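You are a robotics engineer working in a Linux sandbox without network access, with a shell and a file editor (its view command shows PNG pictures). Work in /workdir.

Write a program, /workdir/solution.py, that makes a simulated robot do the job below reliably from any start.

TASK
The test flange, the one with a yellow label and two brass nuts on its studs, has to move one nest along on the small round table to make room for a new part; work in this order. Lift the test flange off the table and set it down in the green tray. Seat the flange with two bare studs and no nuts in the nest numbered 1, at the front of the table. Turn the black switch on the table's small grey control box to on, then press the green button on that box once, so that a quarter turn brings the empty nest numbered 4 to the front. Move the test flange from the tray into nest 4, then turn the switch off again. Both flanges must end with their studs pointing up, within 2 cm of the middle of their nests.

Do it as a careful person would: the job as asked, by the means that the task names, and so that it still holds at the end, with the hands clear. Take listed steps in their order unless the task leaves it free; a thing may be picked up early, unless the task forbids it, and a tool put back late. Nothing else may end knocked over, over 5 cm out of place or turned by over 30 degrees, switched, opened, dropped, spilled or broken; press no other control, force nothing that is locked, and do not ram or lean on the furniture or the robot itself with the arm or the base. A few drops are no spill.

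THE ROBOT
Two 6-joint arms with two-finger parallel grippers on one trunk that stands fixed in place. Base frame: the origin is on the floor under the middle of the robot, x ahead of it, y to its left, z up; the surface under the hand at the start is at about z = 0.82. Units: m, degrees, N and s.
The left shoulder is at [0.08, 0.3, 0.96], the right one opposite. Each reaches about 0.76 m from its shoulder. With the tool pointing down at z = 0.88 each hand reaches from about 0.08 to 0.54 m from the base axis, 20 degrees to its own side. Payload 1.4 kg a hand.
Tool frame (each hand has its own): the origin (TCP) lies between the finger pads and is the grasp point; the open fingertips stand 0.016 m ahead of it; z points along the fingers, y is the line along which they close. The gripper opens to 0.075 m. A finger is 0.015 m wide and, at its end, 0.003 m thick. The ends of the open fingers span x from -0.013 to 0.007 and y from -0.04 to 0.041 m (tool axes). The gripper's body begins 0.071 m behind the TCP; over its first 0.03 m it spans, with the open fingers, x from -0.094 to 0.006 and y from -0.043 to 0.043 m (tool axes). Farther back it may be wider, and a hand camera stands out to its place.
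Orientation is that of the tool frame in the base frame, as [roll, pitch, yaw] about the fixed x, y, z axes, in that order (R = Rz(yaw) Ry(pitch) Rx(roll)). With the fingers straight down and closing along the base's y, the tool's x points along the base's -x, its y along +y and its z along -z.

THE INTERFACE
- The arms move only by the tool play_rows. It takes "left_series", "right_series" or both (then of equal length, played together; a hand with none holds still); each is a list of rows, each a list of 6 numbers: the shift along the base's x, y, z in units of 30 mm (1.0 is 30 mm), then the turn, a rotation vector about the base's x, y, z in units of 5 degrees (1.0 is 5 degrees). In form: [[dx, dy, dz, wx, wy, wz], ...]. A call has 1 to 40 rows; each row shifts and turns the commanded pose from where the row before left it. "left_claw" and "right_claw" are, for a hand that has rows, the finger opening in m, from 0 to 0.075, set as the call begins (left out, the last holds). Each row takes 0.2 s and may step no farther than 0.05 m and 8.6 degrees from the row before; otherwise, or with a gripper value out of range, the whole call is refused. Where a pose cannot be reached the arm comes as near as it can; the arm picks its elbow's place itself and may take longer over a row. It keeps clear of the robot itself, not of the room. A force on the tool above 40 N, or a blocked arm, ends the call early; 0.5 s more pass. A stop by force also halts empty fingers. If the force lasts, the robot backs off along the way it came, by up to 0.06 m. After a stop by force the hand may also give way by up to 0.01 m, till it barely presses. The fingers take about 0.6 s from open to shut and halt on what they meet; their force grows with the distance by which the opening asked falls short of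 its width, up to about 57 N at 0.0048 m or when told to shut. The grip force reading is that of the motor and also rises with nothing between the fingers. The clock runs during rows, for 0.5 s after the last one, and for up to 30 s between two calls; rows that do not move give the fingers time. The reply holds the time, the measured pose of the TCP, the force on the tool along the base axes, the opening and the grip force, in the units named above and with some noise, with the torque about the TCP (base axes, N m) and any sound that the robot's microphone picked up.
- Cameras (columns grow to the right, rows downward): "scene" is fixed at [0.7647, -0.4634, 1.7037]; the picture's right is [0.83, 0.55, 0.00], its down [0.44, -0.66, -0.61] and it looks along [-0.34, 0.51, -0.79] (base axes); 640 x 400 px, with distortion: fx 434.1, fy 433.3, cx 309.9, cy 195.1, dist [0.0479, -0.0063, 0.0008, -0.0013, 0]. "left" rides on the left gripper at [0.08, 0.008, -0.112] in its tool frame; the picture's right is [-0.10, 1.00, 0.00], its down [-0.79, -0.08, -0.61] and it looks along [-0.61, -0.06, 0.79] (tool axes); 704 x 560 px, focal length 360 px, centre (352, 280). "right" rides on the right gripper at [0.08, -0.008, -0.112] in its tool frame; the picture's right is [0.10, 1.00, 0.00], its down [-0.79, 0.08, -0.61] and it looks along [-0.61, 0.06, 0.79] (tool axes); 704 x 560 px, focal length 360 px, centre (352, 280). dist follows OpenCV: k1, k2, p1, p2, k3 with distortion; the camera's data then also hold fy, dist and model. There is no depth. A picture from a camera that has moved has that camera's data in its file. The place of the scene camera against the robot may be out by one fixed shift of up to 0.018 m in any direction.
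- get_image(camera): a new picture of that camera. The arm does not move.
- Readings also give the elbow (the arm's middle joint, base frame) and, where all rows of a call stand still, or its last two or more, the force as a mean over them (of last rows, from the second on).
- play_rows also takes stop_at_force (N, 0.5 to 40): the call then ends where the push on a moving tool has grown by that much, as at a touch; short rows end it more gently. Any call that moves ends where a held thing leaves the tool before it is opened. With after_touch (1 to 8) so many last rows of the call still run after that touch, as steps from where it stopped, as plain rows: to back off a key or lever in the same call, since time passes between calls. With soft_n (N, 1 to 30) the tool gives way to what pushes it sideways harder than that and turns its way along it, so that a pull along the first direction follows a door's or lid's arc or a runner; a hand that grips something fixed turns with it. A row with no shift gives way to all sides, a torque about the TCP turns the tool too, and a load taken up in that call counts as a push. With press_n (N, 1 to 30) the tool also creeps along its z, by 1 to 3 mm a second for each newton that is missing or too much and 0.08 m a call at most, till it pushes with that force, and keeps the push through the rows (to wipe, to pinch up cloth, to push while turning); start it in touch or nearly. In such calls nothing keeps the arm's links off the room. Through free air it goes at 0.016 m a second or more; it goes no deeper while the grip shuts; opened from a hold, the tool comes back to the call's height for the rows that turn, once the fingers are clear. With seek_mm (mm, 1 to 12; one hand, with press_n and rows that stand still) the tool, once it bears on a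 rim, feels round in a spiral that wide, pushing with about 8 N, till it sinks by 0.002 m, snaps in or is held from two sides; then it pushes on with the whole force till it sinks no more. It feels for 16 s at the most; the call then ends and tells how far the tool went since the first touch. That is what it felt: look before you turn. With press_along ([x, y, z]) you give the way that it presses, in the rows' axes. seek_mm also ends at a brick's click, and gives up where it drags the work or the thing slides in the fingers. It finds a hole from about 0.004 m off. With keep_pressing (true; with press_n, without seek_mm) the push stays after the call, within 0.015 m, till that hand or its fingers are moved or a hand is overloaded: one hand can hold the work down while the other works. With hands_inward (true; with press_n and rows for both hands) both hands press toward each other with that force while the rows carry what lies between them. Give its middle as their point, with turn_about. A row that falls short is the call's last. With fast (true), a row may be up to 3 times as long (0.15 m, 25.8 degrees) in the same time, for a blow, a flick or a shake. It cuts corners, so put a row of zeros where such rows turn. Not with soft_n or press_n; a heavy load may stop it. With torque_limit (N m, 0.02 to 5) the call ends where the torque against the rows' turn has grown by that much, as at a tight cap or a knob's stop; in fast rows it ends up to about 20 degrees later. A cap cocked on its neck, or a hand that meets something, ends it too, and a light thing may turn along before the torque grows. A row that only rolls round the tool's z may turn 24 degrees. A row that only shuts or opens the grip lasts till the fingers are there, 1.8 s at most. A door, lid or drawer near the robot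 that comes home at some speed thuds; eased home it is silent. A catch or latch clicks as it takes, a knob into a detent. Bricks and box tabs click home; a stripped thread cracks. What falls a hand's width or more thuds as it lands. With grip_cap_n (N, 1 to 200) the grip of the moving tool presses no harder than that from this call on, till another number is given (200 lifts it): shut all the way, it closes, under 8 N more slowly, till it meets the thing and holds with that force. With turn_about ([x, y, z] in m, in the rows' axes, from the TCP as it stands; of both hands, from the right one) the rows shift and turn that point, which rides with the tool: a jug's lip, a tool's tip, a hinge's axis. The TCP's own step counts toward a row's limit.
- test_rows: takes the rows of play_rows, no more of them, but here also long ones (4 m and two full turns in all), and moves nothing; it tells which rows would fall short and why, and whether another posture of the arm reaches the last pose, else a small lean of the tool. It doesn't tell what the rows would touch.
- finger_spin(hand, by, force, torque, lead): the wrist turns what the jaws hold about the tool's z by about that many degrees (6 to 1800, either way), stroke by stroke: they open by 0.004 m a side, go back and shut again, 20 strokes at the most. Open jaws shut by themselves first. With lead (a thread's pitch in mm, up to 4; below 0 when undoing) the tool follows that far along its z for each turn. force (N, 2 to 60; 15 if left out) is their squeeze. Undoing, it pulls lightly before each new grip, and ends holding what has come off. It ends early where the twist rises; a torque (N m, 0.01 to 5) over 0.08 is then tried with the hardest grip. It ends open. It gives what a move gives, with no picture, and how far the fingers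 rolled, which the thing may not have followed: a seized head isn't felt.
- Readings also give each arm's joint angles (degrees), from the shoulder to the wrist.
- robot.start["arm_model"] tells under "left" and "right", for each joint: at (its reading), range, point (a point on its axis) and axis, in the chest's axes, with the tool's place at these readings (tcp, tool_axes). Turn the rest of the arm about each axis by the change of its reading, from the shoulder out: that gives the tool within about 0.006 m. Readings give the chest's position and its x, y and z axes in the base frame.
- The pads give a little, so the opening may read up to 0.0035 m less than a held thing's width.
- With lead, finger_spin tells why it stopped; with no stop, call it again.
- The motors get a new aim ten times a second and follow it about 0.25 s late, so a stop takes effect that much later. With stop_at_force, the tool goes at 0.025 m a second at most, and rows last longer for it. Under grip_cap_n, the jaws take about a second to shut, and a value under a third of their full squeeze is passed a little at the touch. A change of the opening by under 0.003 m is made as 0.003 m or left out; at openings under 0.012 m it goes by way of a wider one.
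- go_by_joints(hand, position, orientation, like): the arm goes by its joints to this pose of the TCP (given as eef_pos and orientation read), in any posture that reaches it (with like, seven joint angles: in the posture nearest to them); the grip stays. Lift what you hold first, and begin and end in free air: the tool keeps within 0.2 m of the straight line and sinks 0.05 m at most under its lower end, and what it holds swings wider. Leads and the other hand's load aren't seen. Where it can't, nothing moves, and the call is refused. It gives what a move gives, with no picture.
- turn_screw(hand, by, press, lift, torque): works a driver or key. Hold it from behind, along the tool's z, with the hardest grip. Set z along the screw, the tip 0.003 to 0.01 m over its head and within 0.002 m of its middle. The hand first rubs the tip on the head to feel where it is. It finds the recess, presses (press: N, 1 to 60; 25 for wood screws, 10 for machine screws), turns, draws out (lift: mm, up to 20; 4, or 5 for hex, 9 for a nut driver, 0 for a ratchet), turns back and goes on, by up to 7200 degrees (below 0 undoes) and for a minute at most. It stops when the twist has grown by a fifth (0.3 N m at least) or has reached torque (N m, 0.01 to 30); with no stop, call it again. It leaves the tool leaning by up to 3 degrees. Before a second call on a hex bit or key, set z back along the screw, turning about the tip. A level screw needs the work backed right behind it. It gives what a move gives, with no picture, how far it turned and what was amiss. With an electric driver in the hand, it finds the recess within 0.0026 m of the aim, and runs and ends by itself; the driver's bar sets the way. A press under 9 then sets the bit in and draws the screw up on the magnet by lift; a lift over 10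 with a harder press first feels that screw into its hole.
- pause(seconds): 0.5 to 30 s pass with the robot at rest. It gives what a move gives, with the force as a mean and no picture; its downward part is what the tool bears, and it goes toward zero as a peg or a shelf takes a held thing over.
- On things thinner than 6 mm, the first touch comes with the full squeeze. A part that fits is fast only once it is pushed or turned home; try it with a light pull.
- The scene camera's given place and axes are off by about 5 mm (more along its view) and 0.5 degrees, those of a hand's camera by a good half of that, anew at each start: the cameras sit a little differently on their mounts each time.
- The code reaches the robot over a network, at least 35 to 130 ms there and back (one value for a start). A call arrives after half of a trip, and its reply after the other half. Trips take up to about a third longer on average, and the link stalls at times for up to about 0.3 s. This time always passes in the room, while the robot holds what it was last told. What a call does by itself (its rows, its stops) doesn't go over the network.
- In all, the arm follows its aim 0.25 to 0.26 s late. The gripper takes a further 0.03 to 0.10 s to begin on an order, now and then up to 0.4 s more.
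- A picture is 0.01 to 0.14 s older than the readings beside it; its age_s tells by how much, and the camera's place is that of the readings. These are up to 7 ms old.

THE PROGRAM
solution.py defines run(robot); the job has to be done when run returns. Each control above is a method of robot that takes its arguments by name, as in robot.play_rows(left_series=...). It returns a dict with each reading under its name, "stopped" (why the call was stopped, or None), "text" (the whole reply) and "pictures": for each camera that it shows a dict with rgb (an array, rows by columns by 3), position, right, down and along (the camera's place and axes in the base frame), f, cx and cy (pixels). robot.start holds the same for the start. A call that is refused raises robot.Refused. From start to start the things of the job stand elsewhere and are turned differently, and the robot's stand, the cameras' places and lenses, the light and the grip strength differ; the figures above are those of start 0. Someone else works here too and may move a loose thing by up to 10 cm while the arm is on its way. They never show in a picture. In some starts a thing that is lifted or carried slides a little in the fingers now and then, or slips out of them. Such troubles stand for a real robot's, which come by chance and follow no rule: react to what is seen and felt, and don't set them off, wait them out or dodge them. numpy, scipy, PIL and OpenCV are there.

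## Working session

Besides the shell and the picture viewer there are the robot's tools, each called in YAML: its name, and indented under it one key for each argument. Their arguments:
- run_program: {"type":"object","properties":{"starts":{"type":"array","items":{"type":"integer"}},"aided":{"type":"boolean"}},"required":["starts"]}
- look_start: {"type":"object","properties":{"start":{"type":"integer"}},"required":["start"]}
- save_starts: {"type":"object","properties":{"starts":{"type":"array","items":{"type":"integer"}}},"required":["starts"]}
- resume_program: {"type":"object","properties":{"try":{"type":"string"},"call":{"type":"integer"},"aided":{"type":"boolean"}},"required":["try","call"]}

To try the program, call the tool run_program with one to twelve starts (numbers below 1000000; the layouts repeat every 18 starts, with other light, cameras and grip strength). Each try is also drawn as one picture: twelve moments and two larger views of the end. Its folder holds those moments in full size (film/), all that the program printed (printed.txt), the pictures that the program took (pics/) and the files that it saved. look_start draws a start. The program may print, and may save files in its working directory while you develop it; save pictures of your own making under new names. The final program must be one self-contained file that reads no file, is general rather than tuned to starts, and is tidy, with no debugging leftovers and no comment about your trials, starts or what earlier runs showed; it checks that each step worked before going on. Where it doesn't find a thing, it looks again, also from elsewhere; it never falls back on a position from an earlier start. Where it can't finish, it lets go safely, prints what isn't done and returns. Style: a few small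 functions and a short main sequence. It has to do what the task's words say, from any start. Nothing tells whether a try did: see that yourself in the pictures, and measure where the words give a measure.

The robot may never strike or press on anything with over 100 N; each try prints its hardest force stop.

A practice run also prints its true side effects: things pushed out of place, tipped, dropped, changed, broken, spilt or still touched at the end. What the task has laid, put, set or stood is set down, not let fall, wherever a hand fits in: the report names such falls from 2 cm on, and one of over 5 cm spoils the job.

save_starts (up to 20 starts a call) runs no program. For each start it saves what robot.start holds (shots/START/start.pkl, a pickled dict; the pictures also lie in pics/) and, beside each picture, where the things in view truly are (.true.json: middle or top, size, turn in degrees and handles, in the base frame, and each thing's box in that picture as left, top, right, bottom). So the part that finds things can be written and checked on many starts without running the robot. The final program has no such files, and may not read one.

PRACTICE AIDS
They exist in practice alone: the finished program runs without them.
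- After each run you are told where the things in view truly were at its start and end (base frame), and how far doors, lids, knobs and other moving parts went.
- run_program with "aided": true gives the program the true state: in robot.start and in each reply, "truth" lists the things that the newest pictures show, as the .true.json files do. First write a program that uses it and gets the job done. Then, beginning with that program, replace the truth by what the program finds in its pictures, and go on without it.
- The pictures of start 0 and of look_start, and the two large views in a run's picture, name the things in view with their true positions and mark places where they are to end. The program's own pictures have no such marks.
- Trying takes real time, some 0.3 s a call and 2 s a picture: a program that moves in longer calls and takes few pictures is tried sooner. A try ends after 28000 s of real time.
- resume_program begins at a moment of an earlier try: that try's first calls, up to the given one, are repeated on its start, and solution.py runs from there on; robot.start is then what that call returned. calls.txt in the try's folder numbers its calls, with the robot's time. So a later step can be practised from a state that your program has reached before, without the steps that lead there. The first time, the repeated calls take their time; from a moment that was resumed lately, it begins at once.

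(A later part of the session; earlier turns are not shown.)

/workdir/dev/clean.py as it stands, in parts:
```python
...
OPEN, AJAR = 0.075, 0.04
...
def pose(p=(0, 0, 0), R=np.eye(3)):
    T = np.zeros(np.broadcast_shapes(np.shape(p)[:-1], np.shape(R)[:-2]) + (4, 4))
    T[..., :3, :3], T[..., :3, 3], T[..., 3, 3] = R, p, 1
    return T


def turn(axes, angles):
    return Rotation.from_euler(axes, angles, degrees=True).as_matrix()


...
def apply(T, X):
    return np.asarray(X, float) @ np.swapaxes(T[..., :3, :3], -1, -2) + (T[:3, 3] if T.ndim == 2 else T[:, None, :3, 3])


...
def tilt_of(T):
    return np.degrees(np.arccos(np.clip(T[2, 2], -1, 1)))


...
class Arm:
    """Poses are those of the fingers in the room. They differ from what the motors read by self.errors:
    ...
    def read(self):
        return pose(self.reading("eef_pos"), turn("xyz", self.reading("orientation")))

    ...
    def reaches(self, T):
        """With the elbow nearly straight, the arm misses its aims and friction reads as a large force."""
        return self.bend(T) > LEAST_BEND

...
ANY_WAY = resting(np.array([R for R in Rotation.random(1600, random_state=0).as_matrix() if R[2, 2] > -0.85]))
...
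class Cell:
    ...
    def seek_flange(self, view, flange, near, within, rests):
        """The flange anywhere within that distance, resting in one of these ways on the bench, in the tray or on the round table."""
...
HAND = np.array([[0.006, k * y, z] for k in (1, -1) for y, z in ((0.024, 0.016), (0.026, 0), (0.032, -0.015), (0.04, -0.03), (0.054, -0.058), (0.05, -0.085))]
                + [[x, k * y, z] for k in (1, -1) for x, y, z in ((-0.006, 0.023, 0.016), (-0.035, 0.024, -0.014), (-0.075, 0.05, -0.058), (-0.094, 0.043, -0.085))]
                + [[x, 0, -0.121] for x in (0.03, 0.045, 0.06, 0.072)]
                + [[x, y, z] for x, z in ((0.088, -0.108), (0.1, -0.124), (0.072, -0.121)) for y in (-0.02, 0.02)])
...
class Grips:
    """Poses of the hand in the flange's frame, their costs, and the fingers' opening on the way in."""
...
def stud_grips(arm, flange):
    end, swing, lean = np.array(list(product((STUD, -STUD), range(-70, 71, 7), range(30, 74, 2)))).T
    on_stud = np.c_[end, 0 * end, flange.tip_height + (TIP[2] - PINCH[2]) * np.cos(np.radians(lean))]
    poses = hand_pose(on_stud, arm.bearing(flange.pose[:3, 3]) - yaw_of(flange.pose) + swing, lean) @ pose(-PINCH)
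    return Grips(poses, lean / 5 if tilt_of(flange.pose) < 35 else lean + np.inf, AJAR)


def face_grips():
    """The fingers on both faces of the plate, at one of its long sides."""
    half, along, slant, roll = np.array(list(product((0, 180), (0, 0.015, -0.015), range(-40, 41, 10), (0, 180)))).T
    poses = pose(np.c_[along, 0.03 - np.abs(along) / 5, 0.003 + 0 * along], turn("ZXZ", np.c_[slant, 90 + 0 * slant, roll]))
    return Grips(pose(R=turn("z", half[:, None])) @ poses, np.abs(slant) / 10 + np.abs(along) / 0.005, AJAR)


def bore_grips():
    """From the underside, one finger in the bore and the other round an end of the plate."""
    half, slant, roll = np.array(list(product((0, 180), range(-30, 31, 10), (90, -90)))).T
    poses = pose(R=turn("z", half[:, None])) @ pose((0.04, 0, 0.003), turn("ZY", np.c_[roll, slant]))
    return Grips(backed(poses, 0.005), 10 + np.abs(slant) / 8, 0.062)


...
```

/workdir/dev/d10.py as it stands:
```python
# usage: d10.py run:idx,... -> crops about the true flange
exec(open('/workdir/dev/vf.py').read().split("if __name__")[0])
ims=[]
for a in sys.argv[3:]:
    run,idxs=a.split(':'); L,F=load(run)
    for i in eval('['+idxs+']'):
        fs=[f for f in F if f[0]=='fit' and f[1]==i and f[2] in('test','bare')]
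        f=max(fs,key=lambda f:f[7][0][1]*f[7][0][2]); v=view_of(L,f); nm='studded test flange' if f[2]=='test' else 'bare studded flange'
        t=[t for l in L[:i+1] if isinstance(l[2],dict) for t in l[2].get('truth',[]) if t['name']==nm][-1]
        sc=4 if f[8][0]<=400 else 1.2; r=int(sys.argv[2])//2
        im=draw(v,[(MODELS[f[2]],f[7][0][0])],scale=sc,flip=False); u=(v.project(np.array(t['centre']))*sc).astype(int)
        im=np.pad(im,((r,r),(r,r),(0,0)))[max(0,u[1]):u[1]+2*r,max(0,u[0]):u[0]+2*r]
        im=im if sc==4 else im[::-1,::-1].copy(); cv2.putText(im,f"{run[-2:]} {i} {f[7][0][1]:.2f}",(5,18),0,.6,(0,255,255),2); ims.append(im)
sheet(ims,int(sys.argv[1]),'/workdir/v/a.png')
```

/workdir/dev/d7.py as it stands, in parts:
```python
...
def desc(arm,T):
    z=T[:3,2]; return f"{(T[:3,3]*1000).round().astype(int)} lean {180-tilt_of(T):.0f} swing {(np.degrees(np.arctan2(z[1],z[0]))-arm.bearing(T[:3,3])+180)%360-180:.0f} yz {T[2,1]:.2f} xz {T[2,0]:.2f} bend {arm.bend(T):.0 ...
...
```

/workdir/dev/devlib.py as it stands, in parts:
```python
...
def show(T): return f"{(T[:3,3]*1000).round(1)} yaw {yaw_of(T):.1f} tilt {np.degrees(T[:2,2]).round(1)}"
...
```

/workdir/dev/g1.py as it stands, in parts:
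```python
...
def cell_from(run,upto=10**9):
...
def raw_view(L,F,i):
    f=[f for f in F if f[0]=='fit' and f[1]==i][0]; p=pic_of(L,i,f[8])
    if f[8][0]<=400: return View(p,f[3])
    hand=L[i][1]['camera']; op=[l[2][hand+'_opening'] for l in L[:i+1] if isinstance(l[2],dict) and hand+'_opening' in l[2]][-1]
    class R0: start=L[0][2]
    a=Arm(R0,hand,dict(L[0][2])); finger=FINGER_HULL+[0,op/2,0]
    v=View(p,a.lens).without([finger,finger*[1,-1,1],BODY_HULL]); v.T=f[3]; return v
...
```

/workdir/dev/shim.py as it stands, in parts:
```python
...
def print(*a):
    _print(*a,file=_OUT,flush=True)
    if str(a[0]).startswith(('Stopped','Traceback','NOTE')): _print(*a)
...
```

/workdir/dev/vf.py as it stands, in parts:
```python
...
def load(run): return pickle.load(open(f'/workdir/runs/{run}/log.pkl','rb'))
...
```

View /workdir/runs/014_start60/film.png

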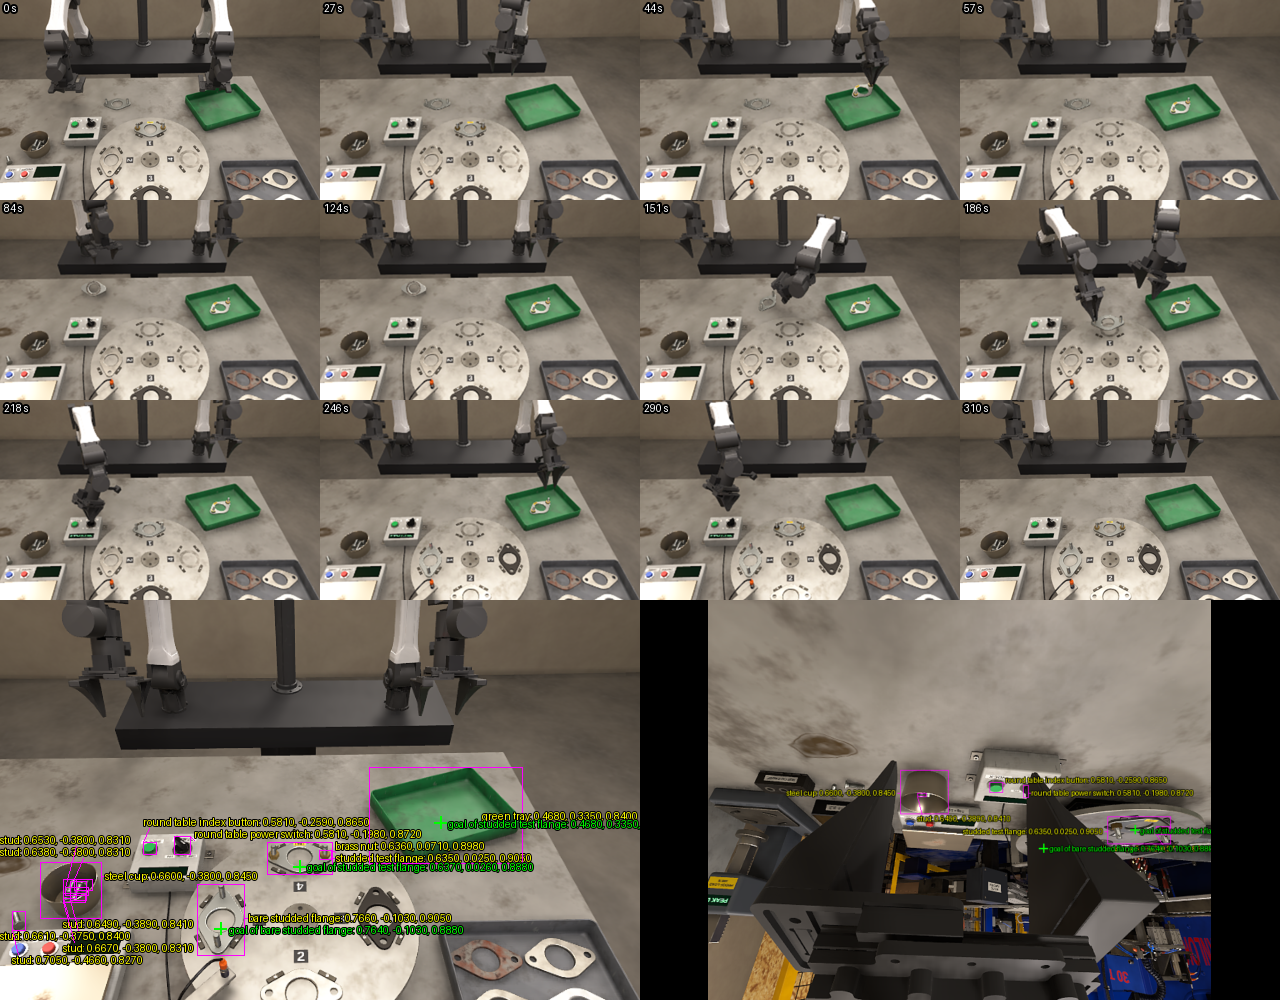

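```bash
cd /workdir/runs; grep -v errors 014_start66/log.txt | sed -n 18,110p | cut -c1-200; cat 014_start66/printed.txt
```

```text
#11 l t=30 move<travel<pick_up to=[659  78 977] h=-17 l=55 err=[-2.6  3.9  3.3] [ 0.1  0.4 -0.1] op=40.1   
#13 picture left look_for<pick_up<transfer
     table_model@13 span=12 [817.6  28.3 893.1] yaw -0.0 tilt 0.3 n=1 moved=[1. 1. 5.] q=[0.52] shown=0.99
     test@13 span=15 [686.6  24.6 888.3] yaw 89.8 tilt 0.1 n=1 moved=[ 1. -1. -0.] q=[0.63 0.63 0.63] shown=0.93
#14 l t=33 move<travel<pick_up to=[680  73 959] h=-17 l=54 err=[-0.6  0.3  6. ] [ 0.  -0.7 -0.2] op=40.1   
#15 l t=34 move<descend<pick_up to=[683  72 925] h=-17 l=54 err=[ 1.5 -0.  12.4] [-0.1 -1.1 -0.1] op=40.1   
#16 l t=35 settle<descend<pick_up to=[683  72 919] h=-17 l=54 err=[0.3 0.2 0.8] [ 0.4  0.3 -0.1] op=40.1   
#17 l t=36 fingers<take_stud<pick_up to=[683  72 919] h=-17 l=54 err=[ 0.4  0.4 -0.4] [ 0.3  0.4 -0. ] op=8.4   
#18 l t=38 move<lift<pick_up to=[677  74 964] h=-17 l=54 err=[  1.1   0.6 -16. ] [0.5 1.2 0.1] op=8.4   
NOTE #19 t=41 move<travel<carry stopped in row 5 (left hand): the held thing left the tool; the comman
#20 go_by_joints recover<move<travel None
#20 l t=41 move<travel<carry to=[613 106 995] h=-17 l=57 err=[-0.9 -0.7 -7.6] [ 0.2  0.5 -0.1] op=0.0 EARLY  
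#21 l t=43 fingers<let_go<transfer to=[613 106 995] h=-17 l=57 err=[-0.2 -0.2 -5.6] [ 0.1  0.5 -0.1] op=40.1   
#22 l t=44 move<let_go<transfer to=[ 613  106 1065] h=-17 l=57 err=[-0.8  0.7  7. ] [-0.3 -0.9 -0.1] op=40.1   
#24 picture left look_for<transfer<<module>
     test@24 span=15 [616.3  57.4 820. ] yaw 89.8 tilt 0.0 n=1 moved=[0. 0. 0.] q=[0. 0. 0.] shown=0.00
     test@24 span=42 [ 721.6 -161.   821.1] yaw 119.8 tilt 1.0 n=315 moved= q=[0.24 0.22 0.21] shown=0.16
     test@24 span=42 [798.7  34.3 888.5] yaw 24.9 tilt 1.0 n=165 moved= q=[0.18 0.22 0.16] shown=0.93
     test@24 span=42 [ 713.2 -159.1  849. ] yaw -35.4 tilt 138.0 n=497 moved= q=[0.26 0.33 0.21] shown=0.28
     test@24 span=42 [ 711.1 -155.6  914.8] yaw 22.8 tilt 142.6 n=207 moved= q=[0.35 0.31 0.28] shown=0.91
#25 l t=57 move<travel<views to=[ 506  105 1000] h=-24 l=24 err=[0.7 2.5 3.5] [-0.1 -0.6  0.4] op=75.0   
#27 picture left views<find<find_again
     test@27 span=42 [660.4  92.7 819.9] yaw 69.0 tilt 1.2 n=315 moved= q=[0.2  0.23 0.19] shown=0.98
     test@27 span=42 [641.3  44.8 885.9] yaw 100.9 tilt 1.3 n=165 moved= q=[0.34 0.32 0.32] shown=1.00
     test@27 span=42 [541.9  96.6 848.2] yaw -144.9 tilt 135.4 n=460 moved= q=[0.26 0.25 0.24] shown=1.00
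     test@27 span=42 [611.7  68.1 915.8] yaw 97.3 tilt 137.5 n=211 moved= q=[0.28 0.28 0.27] shown=1.00
#28 l t=68 move<travel<views to=[ 499   34 1000] h=11 l=36 err=[1.2 1.7 3.9] [-0.3 -0.2 -0.1] op=75.0   
#30 picture left views<find<find_again
     test@30 span=42 [667.   90.1 820.7] yaw 82.4 tilt 0.9 n=315 moved= q=[0.2  0.16 0.14] shown=0.90
     test@30 span=42 [639.8  46.  890.3] yaw 104.2 tilt 5.8 n=165 moved= q=[0.54 0.36 0.35] shown=1.00
     test@30 span=42 [797.6 285.8 849.3] yaw 132.6 tilt 138.4 n=432 moved= q=[0.37 0.35 0.35] shown=0.87
     test@30 span=42 [622.4  46.8 916.5] yaw 96.0 tilt 138.3 n=225 moved= q=[0.29 0.24 0.24] shown=1.00
#31 l t=78 move<travel<pick_up to=[596  95 974] h=-10 l=60 err=[-0.7 -0.9 -8. ] [0.3 0.8 0.2] op=40.1   
#33 picture left look_for<pick_up<transfer
     table_model@33 span=12 [819.5  30.3 888.2] yaw 0.7 tilt 0.2 n=1 moved=[3. 3. 0.] q=[0.48 0.48] shown=1.00
     test@33 span=15 [641.3  47.2 890.9] yaw 103.8 tilt 7.2 n=1 moved=[1. 1. 1.] q=[0.64 0.64 0.64] shown=0.90
#34 l t=81 move<travel<pick_up to=[623  93 959] h=-9 l=61 err=[-2.5 -1.4  1.7] [-0.   0.4 -0.1] op=40.1   
#35 l t=82 move<descend<pick_up to=[623  93 925] h=-9 l=61 err=[-1.2 -2.2  7.9] [-0.4 -0.4 -0. ] op=40.1   
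#36 l t=83 settle<descend<pick_up to=[623  93 919] h=-9 l=61 err=[-0.2 -0.7  1.4] [-0.1 -0.   0. ] op=40.1   
#37 l t=84 fingers<take_stud<pick_up to=[623  93 919] h=-9 l=61 err=[ 0.4 -0.1  1.7] [-0.1 -0.1  0.1] op=8.4   
#38 l t=86 move<lift<pick_up to=[623  93 964] h=-9 l=61 err=[ -1.3   0.2 -16.6] [0.5 1.4 0. ] op=8.4   
#39 l t=90 move<travel<carry to=[409 223 950] h=-13 l=54 err=[-1.  -0.1  0.8] [0.2 0.6 0.4] op=8.4   
#41 picture left set_in_tray<transfer<<module>
     tray_model@41 span=15 [428.7 163.2 821.1] yaw 129.3 tilt 0.2 n=1 moved=[ 1. -4.  1.] q=[0.8  0.8  0.79] shown=0.56
#42 l t=92 move<travel<carry to=[410 219 910] h=-14 l=54 err=[0.7 0.6 1.2] [0.  0.4 0.3] op=8.4   
#43 l t=93 move<set_in_tray<transfer to=[410 219 867] h=-14 l=54 err=[0.8 0.3 1. ] [0.  0.3 0.3] op=8.4   
#44 l t=94 move<ease_down<set_in_tray to=[410 219 855] h=-14 l=54 err=[3.2 0.1 2.7] [-0.2 -0.2  0.4] op=8.2   
#45 l t=96 move<ease_down<set_in_tray to=[410 219 843] h=-14 l=54 err=[10.4 -2.4 12.6] [-0.7 -2.9  0. ] op=8.2   
#46 l t=97 move<ease_down<set_in_tray to=[410 219 856] h=-14 l=54 err=[ 4.4 -0.7  2.1] [-0.3 -1.4  0. ] op=8.2   
#47 l t=98 fingers<let_go<transfer to=[410 219 856] h=-14 l=54 err=[ 0.8  0.6 -1.7] [-0.2 -0.1  0.1] op=40.3   
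#48 l t=99 move<let_go<transfer to=[410 219 926] h=-14 l=54 err=[-0.9  1.8 -3. ] [-0.1  0.4  0.1] op=40.3   
#50 picture left look_for<transfer<<module>
     tray_model@50 span=15 [425.6 166.2 821.1] yaw 129.8 tilt 0.3 n=1 moved=[-3.  3.  0.] q=[0.63 0.63 0.63] shown=0.59
     test@50 span=15 [420.2 173.1 825.9] yaw 94.7 tilt 0.6 n=1 moved=[-6.  1.  3.] q=[0.6 0.6 0.6] shown=1.00
#51 l t=104 move<travel<park to=[ 330  330 1020] h=-0 l=25 err=[ 0.4 -0.3  0.7] [ 0.1 -0.1  0. ] op=75.0   
#52 r t=108 move<travel<pick_up to=[ 444 -126  903] h=22 l=58 err=[4.6 0.  4.2] [ 0.5 -0.8 -0.7] op=40.1   
#54 picture right look_for<pick_up<transfer
     bare@54 span=15 [470.6 -69.8 820.8] yaw 89.3 tilt 0.7 n=1 moved=[ 0. -1.  1.] q=[0.74 0.73 0.73] shown=1.00
#55 r t=111 move<travel<pick_up to=[ 466 -118  887] h=22 l=57 err=[-2.7 -1.2 -1.5] [-0.6 -0.  -0.5] op=40.1   
#56 r t=112 move<descend<pick_up to=[ 466 -118  853] h=22 l=57 err=[3.4 1.  3.7] [-0.2 -0.8 -0.6] op=40.1   
#57 r t=113 settle<descend<pick_up to=[ 466 -118  847] h=22 l=57 err=[-0.4 -0.3  2. ] [ 0.  -0.2 -0.1] op=40.1   
#58 r t=114 settle<descend<pick_up to=[ 466 -118  847] h=22 l=57 err=[-1.  -0.4 -0.9] [-0.1  0.  -0.1] op=40.1   
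#59 r t=116 fingers<take_stud<pick_up to=[ 466 -118  847] h=22 l=57 err=[-0.6 -0.9 -1.3] [ 0.   0.1 -0.1] op=8.4   
#60 r t=118 move<lift<pick_up to=[ 466 -118  960] h=22 l=57 err=[  1.1  -1.6 -10.2] [-0.4  0.4 -0.4] op=8.6   
#61 r t=121 move<travel<carry to=[683 -21 948] h=23 l=58 err=[ 0.6 -0.6  5.2] [ 0.3 -0.4 -0.7] op=8.6   
#62 l t=124 move<travel<hanging to=[ 597  160 1000] h=-55 l=46 err=[0.6 4.3 5.1] [ 0.2 -0.4  0.9] op=75.0   
#64 picture left hanging<seat_in_nest<transfer
     table_model@64 span=12 [813.9  27.8 887.7] yaw -0.4 tilt 0.2 n=1 moved=[-2.  0. -0.] q=[0.55 0.55] shown=1.00
     bare@64 span=18 [688.3  27.3 922.8] yaw 90.1 tilt 0.7 n=1 moved=[-1.  0. -5.] q=[0.48 0.47 0.43] shown=1.00
#65 r t=127 move<travel<carry to=[683 -20 947] h=22 l=59 err=[ 2.  -1.8 -5.8] [-0.1  0.4 -0.4] op=8.6   
#66 r t=128 move<seat_in_nest<transfer to=[683 -20 929] h=22 l=59 err=[ 2.5 -0.7 -1.4] [-0.   0.1 -0.4] op=8.6   
#67 r t=129 settle<seat_in_nest<transfer to=[683 -20 929] h=22 l=59 err=[ 1.7 -0.9 -6.4] [-0.2  0.1 -0.3] op=8.6   
#68 r t=130 settle<seat_in_nest<transfer to=[683 -20 929] h=22 l=59 err=[-0.3  0.2 -6.7] [-0.1  0.4 -0.1] op=8.6   
#69 r t=130 settle<seat_in_nest<transfer to=[683 -20 929] h=22 l=59 err=[-1.3 -0.6 -1.8] [-0.2  0.3 -0.2] op=8.6   
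#70 r t=132 move<ease_down<seat_in_nest to=[683 -20 917] h=22 l=59 err=[ 2.7 -0.8  7.6] [ 0.4 -0.8 -0.4] op=8.6   
#71 r t=135 move<ease_down<seat_in_nest to=[683 -20 905] h=22 l=59 err=[ 7.3  1.5 14.4] [ 0.8 -2.7 -0.1] op=8.6   
#72 r t=136 move<ease_down<seat_in_nest to=[683 -20 920] h=22 l=59 err=[ 4.5 -0.5  0.2] [ 0.  -1.2 -0.1] op=8.6   
#73 r t=138 fingers<let_go<transfer to=[683 -20 920] h=22 l=59 err=[ 4.5 -0.5  0.6] [ 0.  -1.3 -0.1] op=39.5   
#74 r t=140 move<let_go<transfer to=[672 -25 990] h=22 l=59 err=[  2.3  -1.  -14.1] [-0.6  0.5 -0.4] op=39.5   
#76 picture right look_for<transfer<<module>
     table_model@76 span=12 [815.   31.1 892.9] yaw -0.9 tilt 0.4 n=1 moved=[-1.  3.  5.] q=[0.51] shown=0.95
     bare@76 span=15 [695.6  23.7 890.9] yaw 89.3 tilt 4.0 n=1 moved=[ 2. -4.  3.] q=[0.63 0.61 0.61] shown=0.90
#77 l t=145 move<travel<park to=[ 330  330 1020] h=-0 l=25 err=[ 4.8 -3.1  1.3] [ 0.  -0.3 -0.7] op=75.0   
#78 r t=146 move<travel<pick_up to=[665 -36 970] h=27 l=63 err=[ 1.5  1.4 -9.1] [-0.1  0.5 -0.5] op=39.5   
#80 picture right look_for<pick_up<transfer
     table_model@80 span=12 [819.1  25.1 888.2] yaw -0.7 tilt 0.2 n=1 moved=[ 3. -3.  0.] q=[0.44] shown=0.95
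     bare@80 span=15 [696.1  22.4 890.8] yaw 88.9 tilt 4.1 n=1 moved=[ 1. -1. -0.] q=[0.63 0.63 0.63] shown=0.85
#81 r t=150 move<travel<pick_up to=[689 -25 956] h=20 l=64 err=[ 1.2 -1.6  8. ] [ 0.2 -1.2 -0.3] op=39.5   
#82 r t=151 move<descend<pick_up to=[689 -25 922] h=20 l=64 err=[ 2.  -0.9 11.5] [ 0.2 -1.3 -0.3] op=39.5   
#83 r t=152 settle<descend<pick_up to=[689 -25 916] h=20 l=64 err=[ 0.9 -0.5  0.2] [-0.1 -0.  -0.3] op=39.5   
#84 r t=153 fingers<take_stud<pick_up to=[689 -25 916] h=20 l=64 err=[ 0.9 -0.   0.5] [-0.  -0.1 -0.3] op=8.6   
#85 r t=155 move<lift<pick_up to=[689 -25 961] h=20 l=64 err=[  0.2  -1.6 -19.4] [-0.6  1.2 -0.4] op=8.6   
#86 r t=156 move<travel<carry to=[685 -20 949] h=21 l=60 err=[ 2.2 -3.6  6.5] [-0.1 -1.2 -0.6] op=8.6   
NOTE #19 t=41 move<travel<carry stopped in row 5 (left hand): the held thing left the tool; the comman
```

```bash
cd /workdir/dev; grep -v errors ../runs/013_start55/log.txt | tail -42 | cut -c1-200; grep -n "NOTE" ../runs/013_start56/log.txt
```

```text
  TRUE stud [531  75 836] yaw -154.0 tilt 138
#20 l t=38 carry<set_in_tray<transfer to=[616 123 962] h=-26 l=56 err=[ 6.9 -5.5 10.8] [-1.2 -2.3 -0.1] op=40.5   
#21 l t=39 fingers<carry<set_in_tray to=[616 123 962] h=-26 l=56 err=[ 7.9 -5.2 12. ] [-1.3 -2.6 -0.2] op=0.0   
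#22 go_by_joints recover<carry<set_in_tray None
NOTE dropped #22 off=17
#23 l t=42 fingers<let_go<transfer to=[624 118 989] h=-27 l=59 err=[-0.3 -0.5 -5.9] [0.2 0.6 0. ] op=40.0   
#24 l t=43 move<let_go<transfer to=[ 624  118 1059] h=-27 l=59 err=[ 1.5 -0.3 -4.7] [0.  0.1 0. ] op=40.0   
#26 picture left look_for<transfer<transfer
     test@26 span=15 [624.9  69.  820. ] yaw 85.9 tilt 0.0 n=1 moved=[0. 0. 0.] q=[0. 0. 0.] shown=0.00
     test@26 span=42 [704.9 -91.  820. ] yaw 60.0 tilt 0.0 n=285 moved= q=[0. 0. 0.] shown=0.00
     test@26 span=42 [ 684.8 -131.2  887.7] yaw 59.1 tilt 2.9 n=165 moved= q=[0.24 0.22 0.18] shown=1.00
     test@26 span=42 [ 705.6 -146.8  849.1] yaw -60.0 tilt 137.9 n=453 moved= q=[0.38 0.29 0.33] shown=0.11
     test@26 span=42 [ 697.7 -142.2  917.5] yaw 23.4 tilt 138.3 n=216 moved= q=[0.32 0.32 0.29] shown=1.00
#27 l t=53 move<travel<views to=[ 514  114 1000] h=-22 l=26 err=[-2.3  1.5  1.6] [-0.2 -0.3 -0.3] op=75.0   
#29 picture left views<find<find_again
     test@29 span=42 [531.1  77.9 820.6] yaw 39.7 tilt 0.5 n=285 moved= q=[0.23 0.2  0.19] shown=1.00
     test@29 span=42 [789.8 275.5 888.5] yaw 82.4 tilt 5.9 n=165 moved= q=[0.32 0.31 0.28] shown=0.99
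     test@29 span=42 [539.1  67.9 848.7] yaw -157.7 tilt 137.6 n=419 moved= q=[0.59 0.58 0.29] shown=1.00
     test@29 span=42 [769.6 265.4 916.3] yaw 94.8 tilt 138.9 n=217 moved= q=[0.3  0.27 0.28] shown=0.94
#30 l t=64 move<travel<views to=[ 508   43 1000] h=13 l=38 err=[-3.2 -0.7  3.1] [-0.3 -0.3 -0.2] op=75.0   
#32 picture left views<find<find_again
     test@32 span=42 [823.2 282.1 821.5] yaw 107.5 tilt 1.1 n=285 moved= q=[0.27 0.21 0.19] shown=0.72
     test@32 span=42 [808.   25.4 887.7] yaw -0.4 tilt 9.8 n=165 moved= q=[0.36 0.36 0.26] shown=0.83
     test@32 span=42 [536.8  67.5 848.5] yaw -154.2 tilt 137.5 n=393 moved= q=[0.78 0.39 0.39] shown=0.58
     test@32 span=42 [585.2  25.3 914.4] yaw -94.2 tilt 140.9 n=231 moved= q=[0.25 0.24 0.22] shown=1.00
     test@32 span=42 [540.   67.8 849. ] yaw -154.3 tilt 134.7 n=1091 moved= q=[0.58 0.54 0.49] shown=0.62
NOTE put_right #32 test [536.8  67.5 848.5] yaw -154.2 tilt 137.5
#33 l t=80 move<travel<views to=[ 429  120 1000] h=-26 l=10 err=[-1.6 -0.2 -3.9] [ 0.5  0.3 -0. ] op=75.0   
#35 picture left views<find<find_again
     test@35 span=42 [537.7  76.2 819.6] yaw 38.4 tilt 1.9 n=345 moved= q=[0.26 0.26 0.23] shown=1.00
     test@35 span=42 [595.   64.8 887.7] yaw 117.1 tilt 7.4 n=90 moved= q=[0.23 0.22 0.2 ] shown=0.99
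     test@35 span=42 [543.6  70.8 847.9] yaw -159.4 tilt 134.2 n=520 moved= q=[0.5  0.39 0.25] shown=1.00
     test@35 span=42 [588.9  75.1 915.9] yaw 72.3 tilt 138.2 n=112 moved= q=[0.25 0.24 0.26] shown=0.84
#36 l t=90 move<travel<views to=[ 418   49 1000] h=9 l=16 err=[-0.8  0.1  3.5] [-0.6 -0.2 -0.2] op=75.0   
#38 picture left views<find<find_again
     test@38 span=42 [524.3  72.8 820.5] yaw 28.9 tilt 3.2 n=345 moved= q=[0.26 0.19 0.18] shown=1.00
     test@38 span=42 [589.7  42.4 886.7] yaw 107.4 tilt 3.1 n=90 moved= q=[0.28 0.27 0.27] shown=1.00
     test@38 span=42 [541.8  67.8 848.4] yaw -153.7 tilt 135.0 n=515 moved= q=[0.55 0.55 0.51] shown=1.00
     test@38 span=42 [624.   32.6 915.5] yaw 96.2 tilt 140.2 n=115 moved= q=[0.24 0.24 0.23] shown=0.94
     test@38 span=42 [540.1  67.7 850.1] yaw -154.0 tilt 134.8 n=1091 moved= q=[0.55 0.45 0.41] shown=1.00
Stopped: the test flange lies where no hand can take it. Not done: test flange into the tray, bare flange into nest 1, switch on, quarter turn, test flange into nest 4, switch off, last check of both 
#39 l t=107 move<travel<park to=[ 330  330 1020] h=-0 l=25 err=[ 2.3 -2.1 -1.1] [0.2 0.  0.6] op=75.0   
34:NOTE #19 t=35 move<lift<pick_up stopped in row 6 (left hand): the held thing left the tool; the comman
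75:NOTE dropped #43 off=31
91:NOTE put_right #50 test [502.4  88.1 849.4] yaw -119.6 tilt 136.8
147:NOTE   -> #84 [333.7 -38.4 820.3] yaw 41.7 tilt 1.0
163:NOTE dropped #96 off=191
225:NOTE dropped #137 off=6
274:NOTE put_right #159 bare [484.8 -55.6 848. ] yaw 128.1 tilt 136.2
311:NOTE   -> #182 [408.7 -67.8 820.3] yaw 124.7 tilt 1.4
327:NOTE dropped #194 off=-54
421:NOTE dropped #259 off=27
437:NOTE put_right #266 test [485.2 103.3 854.6] yaw -131.1 tilt 112.5
477:NOTE #290 t=629 move<lift<turn_over stopped in row 7 (right hand): the held thing left the tool; the comma
492:NOTE   -> #298 [472.6 122.1 847.2] yaw 48.4 tilt 137.5
493:NOTE put_right #298 test [472.6 122.1 847.2] yaw 48.4 tilt 137.5
529:NOTE   -> #319 [467.8  -1.  822.6] yaw 59.7 tilt 1.0
545:NOTE dropped #331 off=10
```

```bash
cd /workdir/dev; python3 d10.py 4 400 013_start55:29,32,35,38 013_start56:266,269,272,298 2>&1 | tail -3; grep -v errors ../runs/013_start56/log.txt | sed -n '/NOTE dropped #259/,/NOTE   -> #319/p' | grep -v "span=42" | cut -c1-190; python3 - <<'E'
import pickle
L,F=pickle.load(open('/workdir/runs/013_start56/log.pkl','rb'))
last=None
for i,l in enumerate(L):
    if isinstance(l[2],dict):
        for t in l[2].get('truth',[]):
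            if t['name']=='green tray' and 'centre' in t and t['centre']!=last: last=t['centre']; print(i,l[0],l[3],t)
E
```

```text
NOTE dropped #259 off=27
#260 l t=541 fingers<let_go<transfer to=[560 140 989] h=-12 l=46 err=[-0.3  0.6 -3.5] [0.2 0.4 0. ] op=40.0   
#261 l t=542 move<let_go<transfer to=[ 560  140 1059] h=-12 l=46 err=[-1.3  0.6  2.8] [-0.1 -0.5 -0. ] op=40.0   
#263 picture left look_for<transfer<transfer
     test@263 span=15 [562.4  92.9 820. ] yaw 88.9 tilt 0.0 n=1 moved=[0. 0. 0.] q=[0. 0. 0.] shown=0.00
#264 l t=554 move<travel<views to=[ 451  139 1000] h=-22 l=10 err=[-0.   1.3  3.8] [-0.3 -0.6  0.7] op=75.0   
#266 picture left views<find<find_again
NOTE put_right #266 test [485.2 103.3 854.6] yaw -131.1 tilt 112.5
#267 l t=569 move<travel<views to=[ 376  154 1000] h=-25 l=10 err=[-0.1  0.8 -0. ] [0.2 0.5 0.3] op=75.0   
#269 picture left views<find<find_again
#270 l t=578 move<travel<views to=[ 367   82 1000] h=10 l=10 err=[-0.9  1.6  2. ] [-0.2 -0.1 -0.3] op=75.0   
#272 picture left views<find<find_again
#273 l t=589 move<travel<views to=[ 425  207 1000] h=-60 l=10 err=[-0.2 -0.5  3.2] [-0.2 -0.5  0.1] op=75.0   
#275 picture left views<find<find_again
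#276 l t=598 move<travel<views to=[ 449  120 1000] h=-25 l=12 err=[1.1 1.9 1.2] [-0.4 -0.3  0.1] op=75.0   
#278 picture left views<find<find_again
#279 l t=615 move<travel<park to=[ 330  330 1020] h=-0 l=25 err=[-0.4 -0.1 -2. ] [0.3 0.2 0.2] op=75.0   
#280 r t=619 move<travel<put_right to=[494  61 903] h=47 l=50 err=[1.1 1.  8.7] [-0.1 -0.9 -0.3] op=40.0   
#281 r t=620 settle<put_right<put_right to=[494  61 903] h=47 l=50 err=[-1.  -0.1  0. ] [0.3 0.  0.1] op=40.0   
#282 r t=621 move<put_right<put_right to=[500  91 877] h=47 l=50 err=[-0.6 -2.   4.1] [-0.1 -0.2 -0. ] op=40.0   
#283 r t=622 settle<put_right<put_right to=[500  91 877] h=47 l=50 err=[2.9 1.5 3.6] [ 0.4 -0.5 -0.1] op=40.0   
  TRUE stud [507  94 836] yaw -135.0 tilt 141
#284 r t=623 settle<put_right<put_right to=[500  91 877] h=47 l=50 err=[ 2.4  2.4 -0.1] [ 0.4 -0.7 -0. ] op=40.0   
  TRUE stud [514  87 836] yaw -135.0 tilt 138
#285 r t=624 settle<put_right<put_right to=[500  91 877] h=47 l=50 err=[ 0.2  0.  -3.4] [-0.   0.1 -0. ] op=40.0   
#286 r t=624 settle<put_right<put_right to=[500  91 877] h=47 l=50 err=[-1.7 -0.7 -5.4] [-0.3  0.6  0. ] op=40.0   
#287 r t=625 settle<put_right<put_right to=[500  91 877] h=47 l=50 err=[-2.8 -0.5 -5.2] [-0.5  0.7  0. ] op=40.0   
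#288 r t=626 settle<put_right<put_right to=[500  91 877] h=47 l=50 err=[-1.7 -1.  -3.2] [-0.4  0.6 -0.1] op=40.0   
  TRUE stud [514  90 836] yaw -130.0 tilt 138
#289 r t=627 fingers<put_right<put_right to=[500  91 877] h=47 l=50 err=[-0.7 -1.1 -2.5] [-0.4  0.5 -0.2] op=16.9   
NOTE #290 t=629 move<lift<turn_over stopped in row 7 (right hand): the held thing left the tool; the comma
  TRUE stud [485 114 836] yaw -130.0 tilt 138
#291 go_by_joints recover<move<lift None
#291 r t=630 move<lift<turn_over to=[499  91 978] h=49 l=52 err=[ 1.2 -1.4  1.8] [ 0.1 -0.4 -0.3] op=0.0 EARLY  
#292 r t=634 move<turn_over<put_right to=[ 455   16 1020] h=44 l=64 err=[ 1.9  0.5 -4.8] [-0.2  0.8  0.2] op=0.0   
#293 r t=635 fingers<put_right<put_right to=[ 455   16 1020] h=44 l=64 err=[ 1.8 -0.4 -5.2] [-0.5  0.7  0.1] op=40.0   
#294 r t=638 move<put_right<put_right to=[ 419   16 1098] h=44 l=64 err=[ 2.1  0.2 -5.7] [-0.5  0.7  0.3] op=40.0   
#295 r t=641 move<travel<park to=[ 330 -330 1020] h=-0 l=25 err=[ 0.  -2.   0.7] [ 0.  -0.6 -0.2] op=75.0   
#296 l t=644 move<travel<views to=[ 357   86 1000] h=-36 l=10 err=[-1.   0.3  1.1] [ 0.4 -0.2  0.7] op=75.0   
#298 picture left views<find<find_again
NOTE   -> #298 [472.6 122.1 847.2] yaw 48.4 tilt 137.5
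NOTE put_right #298 test [472.6 122.1 847.2] yaw 48.4 tilt 137.5
#299 l t=658 move<travel<views to=[ 362  170 1000] h=-23 l=10 err=[ 0.7 -1.2 -1.3] [0.5 0.6 0.3] op=75.0   
#301 picture left views<find<find_again
#302 l t=672 move<travel<park to=[ 330  330 1020] h=-0 l=25 err=[ 2.   0.9 -1.5] [0.5 0.8 0.2] op=75.0   
#303 r t=676 move<travel<put_right to=[478  82 903] h=47 l=49 err=[ 4.3 -3.3  7.2] [ 0.2 -0.8 -0.4] op=40.0   
#304 r t=677 settle<put_right<put_right to=[478  82 903] h=47 l=49 err=[-0.1 -1.3 -0.7] [-0.3  0.1 -0.1] op=40.0   
#305 r t=678 move<put_right<put_right to=[483 112 877] h=47 l=49 err=[ 2.8 -2.1  6.8] [ 0.5 -0.4  0.3] op=40.0   
#306 r t=679 settle<put_right<put_right to=[483 112 877] h=47 l=49 err=[0.2 0.1 1.9] [ 0.3 -0.1 -0. ] op=40.0   
  TRUE stud [479 122 844] yaw -131.0 tilt 123
#307 r t=680 fingers<put_right<put_right to=[483 112 877] h=47 l=49 err=[-2.7  4.7  7.2] [1.2 0.7 0.6] op=5.7   
  TRUE stud [462 100 971] yaw -132.0 tilt 122
#308 r t=683 move<lift<turn_over to=[ 463   93 1020] h=47 l=49 err=[ 1.1  0.7 -6.1] [-0.2  0.4  0. ] op=5.7   
  TRUE stud [486  -3 997] yaw -133.0 tilt 37
#309 r t=687 move<turn_over<put_right to=[ 450   25 1020] h=46 l=63 err=[ 1.5 -0.4 -7.1] [-0.5  1.3  0.3] op=5.7   
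  TRUE stud [487  -2 866] yaw -133.0 tilt 37
#310 r t=689 move<travel<carry to=[450  25 875] h=46 l=63 err=[0.5 1.6 4.6] [0.4 0.5 0.4] op=5.7   
  TRUE stud [490   1 855] yaw -133.0 tilt 36
#311 r t=690 move<ease_down<turn_over to=[450  25 855] h=46 l=63 err=[ 2.8  4.2 12.8] [ 1.2 -0.6  0.3] op=5.7   
#312 r t=691 move<ease_down<turn_over to=[450  25 843] h=46 l=63 err=[ 4.6  3.4 21.9] [ 1.2 -2.2 -0.7] op=5.7   
#313 r t=692 move<ease_down<turn_over to=[450  25 865] h=46 l=63 err=[3.2 2.3 1.7] [ 0.3 -1.3 -0.1] op=5.7   
  TRUE stud [481   5 845] yaw -130.0 tilt 15
#314 r t=693 fingers<put_right<put_right to=[450  25 865] h=46 l=63 err=[-0.5 -0.1 -4.9] [-0.6  0.6  0.3] op=39.8   
  TRUE stud [477  -1 837] yaw -120.0 tilt 0
#315 r t=696 move<put_right<put_right to=[414  24 943] h=46 l=63 err=[ 0.4 -2.4 -8. ] [-1.   0.6  0.2] op=39.8   
#316 r t=699 move<travel<park to=[ 330 -330 1020] h=-0 l=25 err=[ 0.7  0.3 -1.3] [-0.1 -0.3 -0.2] op=74.7   
#317 l t=702 move<travel<views to=[ 352   94 1000] h=-35 l=10 err=[-0.9  1.8 -1.5] [ 0.3 -0.2  0.8] op=75.0   
#319 picture left views<find<find_again
NOTE   -> #319 [467.8  -1.  822.6] yaw 59.7 tilt 1.0
0 start  {'name': 'green tray', 'centre': [0.426, 0.214, 0.84], 'size': [0.26, 0.19, 0.04], 'yaw': -141.0, 'tilt': 0, 'foot_top_z': [0.82, 0.86]}
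257 play_rows carry<seat_in_nest<transfer {'name': 'green tray', 'centre': [0.422, 0.219, 0.84], 'size': [0.26, 0.19, 0.04], 'yaw': -141.0, 'tilt': 0, 'foot_top_z': [0.82, 0.86]}
290 play_rows move<lift<turn_over {'name': 'green tray', 'centre': [0.404, 0.24, 0.84], 'size': [0.26, 0.19, 0.04], 'yaw': -144.0, 'tilt': 0, 'foot_top_z': [0.82, 0.86]}
```

View /workdir/v/a.png

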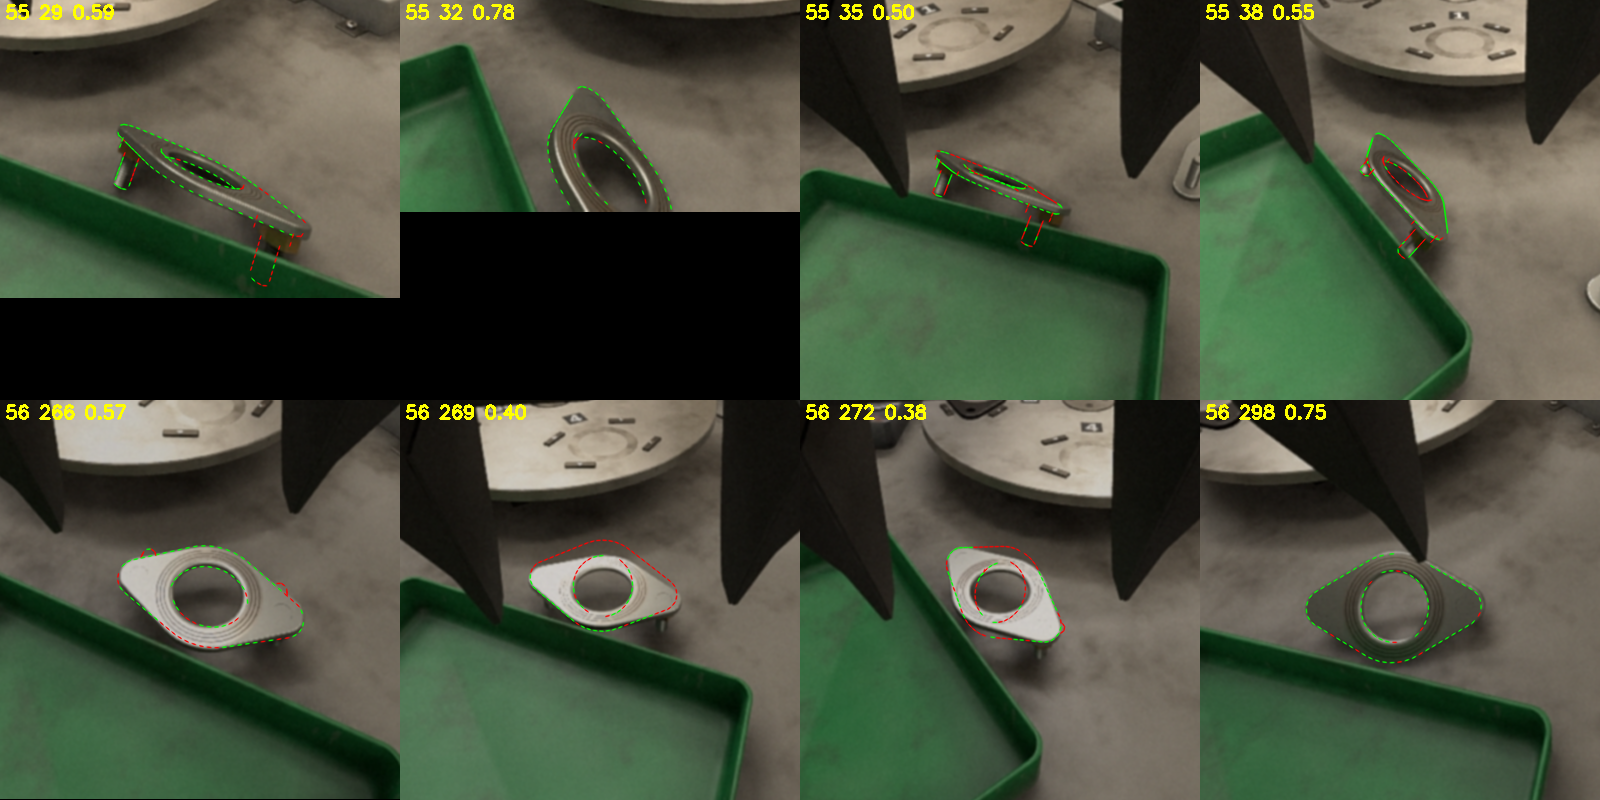

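```bash
cd /workdir/dev; grep -E "@(266|269|272|275|278|298|301) " ../runs/013_start56/log.txt | cut -c1-150; cat > g2.py <<'E'
exec(open('/workdir/dev/g1.py').read().split("def job")[0])
exec("def desc"+open('/workdir/dev/d7.py').read().split("def desc")[1].split("def plan")[0])
def armed(run,i):
    cell,L,F=cell_from(run,i)
    class R0: start=L[0][2]
    cell.readings=dict(L[0][2]); cell.arms=[Arm(R0,h,cell.readings) for h in('left','right')]
    for a in cell.arms: a.errors=[f for f in F if f[0]=='play' and f[2]==a.hand and f[1]<=i][-1][5]
    return cell,L,F
def face2():
    half, along, off, slant, roll = np.array(list(product((0, 180), (0, 0.015, -0.015), (0, 0.008, -0.008), range(-40, 41, 10), (0, 180)))).T
    poses = pose(np.c_[along, 0.03 - np.abs(along) / 5, 0.003 + off], turn("ZXZ", np.c_[slant, 90 + 0 * slant, roll]))
    return Grips(pose(R=turn("z", half[:, None])) @ poses, np.abs(slant) / 10 + np.abs(along) / 0.005+np.abs(off)/.002, AJAR)
if __name__=='__main__':
  for run,i in (('013_start55',38),('013_start55',32),('013_start57',38)):
    cell,L,F=armed(run,i); fl=cell.test
    if '55' in run: fl.pose=max([x for f in F if f[0]=='fit' and f[1]==i and f[2]=='test' for x in f[7]],key=lambda x:x[1])[0]
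    else: fl.pose=cell.seek_flange(raw_view(L,F,i),fl,fl.pose,0.04,ANY_WAY)[0].pose
    print(run,i,show(fl.pose),tilt_of(fl.pose))
    for arm in cell.arms:
        for n,g in (('stud',stud_grips(arm,fl)),('face',face_grips()),('face2',face2()),('bore',bore_grips())):
            P=fl.pose@g.poses; ok=arm.reaches(P)
            if not ok.any(): print(arm.hand,n,'unreachable'); continue
            room=np.where(ok,cell.room(apply(P,HAND),fl),-1); k=room.argmax()
            print(arm.hand,n,f"room {room[k]*1000:.1f}",desc(arm,P[k]),(g.poses[k][:3,3]*1000).round())
E
python3 g2.py
```

```text
     test@266 span=42 [506.   89.7 820.9] yaw 97.2 tilt 1.4 n=315 moved= q=[0.31 0.3  0.3 ] shown=1.00
     test@266 span=42 [631.4  22.6 887.8] yaw 111.7 tilt 2.8 n=165 moved= q=[0.21 0.2  0.17] shown=1.00
     test@266 span=42 [494.6 100.4 847.7] yaw 43.5 tilt 137.1 n=492 moved= q=[0.49 0.48 0.38] shown=1.00
     test@266 span=42 [582.3  50.5 915. ] yaw 62.6 tilt 139.2 n=203 moved= q=[0.23 0.2  0.18] shown=0.93
     test@266 span=42 [485.2 103.3 854.6] yaw -131.1 tilt 112.5 n=1099 moved= q=[0.57 0.55 0.48] shown=1.00
     test@269 span=42 [515.7  88.5 820.9] yaw 24.5 tilt 3.5 n=360 moved= q=[0.28 0.27 0.25] shown=1.00
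     test@269 span=42 [546.5  94.7 886.9] yaw 94.8 tilt 4.0 n=105 moved= q=[0.23 0.23 0.22] shown=1.00
     test@269 span=42 [500.9  97.6 848.2] yaw 47.8 tilt 138.2 n=547 moved= q=[0.4  0.33 0.3 ] shown=1.00
     test@269 span=42 [537.7  87.  915.9] yaw 71.3 tilt 138.4 n=128 moved= q=[0.2 0.2 0.2] shown=1.00
     test@272 span=42 [517.8 104.5 821. ] yaw 130.4 tilt 3.4 n=360 moved= q=[0.34 0.31 0.29] shown=1.00
     test@272 span=42 [534.5  94.9 887.1] yaw 74.9 tilt 3.9 n=105 moved= q=[0.23 0.22 0.22] shown=1.00
     test@272 span=42 [496.1 102.9 848.2] yaw 49.3 tilt 138.7 n=546 moved= q=[0.38 0.38 0.37] shown=1.00
     test@272 span=42 [521.5 120.8 915.5] yaw -162.3 tilt 137.5 n=126 moved= q=[0.24 0.21 0.19] shown=1.00
     test@275 span=42 [506.8  81.2 820.8] yaw -0.4 tilt 2.6 n=360 moved= q=[0.4  0.36 0.36] shown=1.00
     test@275 span=42 [525.8 -36.9 886.5] yaw 47.5 tilt 5.3 n=105 moved= q=[0.25 0.23 0.23] shown=0.90
     test@275 span=42 [497.6  95.9 847.9] yaw 40.7 tilt 138.2 n=547 moved= q=[0.44 0.43 0.42] shown=1.00
     test@275 span=42 [525.3 -23.2 914.6] yaw -157.1 tilt 141.3 n=128 moved= q=[0.2  0.27 0.18] shown=1.00
     test@278 span=42 [506.8  92.4 821.4] yaw 97.5 tilt 1.0 n=360 moved= q=[0.34 0.31 0.31] shown=1.00
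     test@278 span=42 [556.5 127.9 886.9] yaw 72.4 tilt 1.6 n=105 moved= q=[0.25 0.2  0.2 ] shown=0.80
     test@278 span=42 [492.9 101.8 848.2] yaw 43.4 tilt 138.1 n=602 moved= q=[0.52 0.52 0.52] shown=1.00
     test@278 span=42 [578.4  41.6 915.9] yaw 71.9 tilt 138.1 n=126 moved= q=[0.22 0.22 0.21] shown=1.00
     test@278 span=42 [487.4 103.9 853.1] yaw -133.5 tilt 121.6 n=1090 moved= q=[0.57 0.56 0.54] shown=1.00
     test@298 span=42 [480.2 115.9 820.3] yaw 49.5 tilt 1.1 n=375 moved= q=[0.25 0.25 0.24] shown=1.00
     test@298 span=42 [564.7 147.3 887.3] yaw 37.3 tilt 2.0 n=75 moved= q=[0.26 0.18 0.18] shown=0.66
     test@298 span=42 [472.6 122.1 847.2] yaw 48.4 tilt 137.5 n=565 moved= q=[0.75 0.75 0.74] shown=0.94
     test@298 span=42 [586.2 159.3 914.9] yaw -162.3 tilt 132.1 n=92 moved= q=[0.24 0.22 0.24] shown=0.97
     test@298 span=42 [471.  122.5 848.9] yaw 48.7 tilt 132.2 n=1080 moved= q=[0.72 0.6  0.57] shown=0.94
     test@301 span=42 [619.4  96.7 819.6] yaw 82.0 tilt 2.4 n=360 moved= q=[0.23 0.21 0.21] shown=0.87
     test@301 span=42 [547.3  93.6 886.7] yaw 49.0 tilt 4.8 n=90 moved= q=[0.23 0.23 0.22] shown=1.00
     test@301 span=42 [472.1 120.1 847.2] yaw 54.1 tilt 137.8 n=547 moved= q=[0.66 0.64 0.63] shown=1.00
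     test@301 span=42 [497.5  78.  915.3] yaw 48.6 tilt 138.5 n=114 moved= q=[0.22 0.19 0.17] shown=0.95
     test@301 span=42 [468.6 124.1 853. ] yaw -132.5 tilt 122.5 n=1101 moved= q=[0.67 0.59 0.58] shown=1.00
013_start55 38 [541.8  67.8 848.4] yaw -153.7 tilt [-19.4  35.5] 135.03825102190905
left stud unreachable
left face room 1.9 [532  89 867] lean 55 swing 9 yz -0.71 xz -0.42 bend 105 [ 0. 30.  3.]
left face2 room 2.0 [544  99 859] lean 55 swing 8 yz -0.71 xz -0.42 bend 103 [-15.  27.  11.]
left bore unreachable
right stud unreachable
right face unreachable
right face2 unreachable
right bore unreachable
013_start55 32 [536.8  67.5 848.5] yaw -154.2 tilt [-16.9  34.8] 137.54152473259478
left stud unreachable
left face room 2.1 [541  94 864] lean 48 swing -41 yz -0.74 xz 0.00 bend 70 [-15.  27.   3.]
left face2 room 2.3 [529  84 872] lean 48 swing -26 yz -0.74 xz -0.11 bend 85 [ 0. 30. -5.]
left bore unreachable
right stud unreachable
right face unreachable
right face2 unreachable
right bore unreachable
013_start57 38 [562.7  79.5 836.6] yaw -106.3 tilt [ 22.  -19.4] 30.857770477309106
left stud room 0.6 [554  27 851] lean 51 swing 43 yz 0.34 xz -0.70 bend 60 [48. -7. 27.]
left face room 1.8 [544  96 855] lean 59 swing -20 yz 0.86 xz -0.01 bend 113 [-15. -27.   3.]
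left face2 room 2.2 [539  66 855] lean 61 swing 6 yz 0.86 xz 0.16 bend 109 [ 15. -27.  11.]
left bore unreachable
right stud room 0.9 [554  26 851] lean 53 swing -15 yz 0.37 xz -0.71 bend 75 [48. -6. 27.]
right face room -0.6 [544  96 855] lean 70 swing -28 yz -0.86 xz -0.38 bend 64 [-15. -27.   3.]
right face2 room 0.4 [541  80 860] lean 66 swing -37 yz -0.86 xz -0.32 bend 56 [ -0. -30.  11.]
right bore unreachable
```

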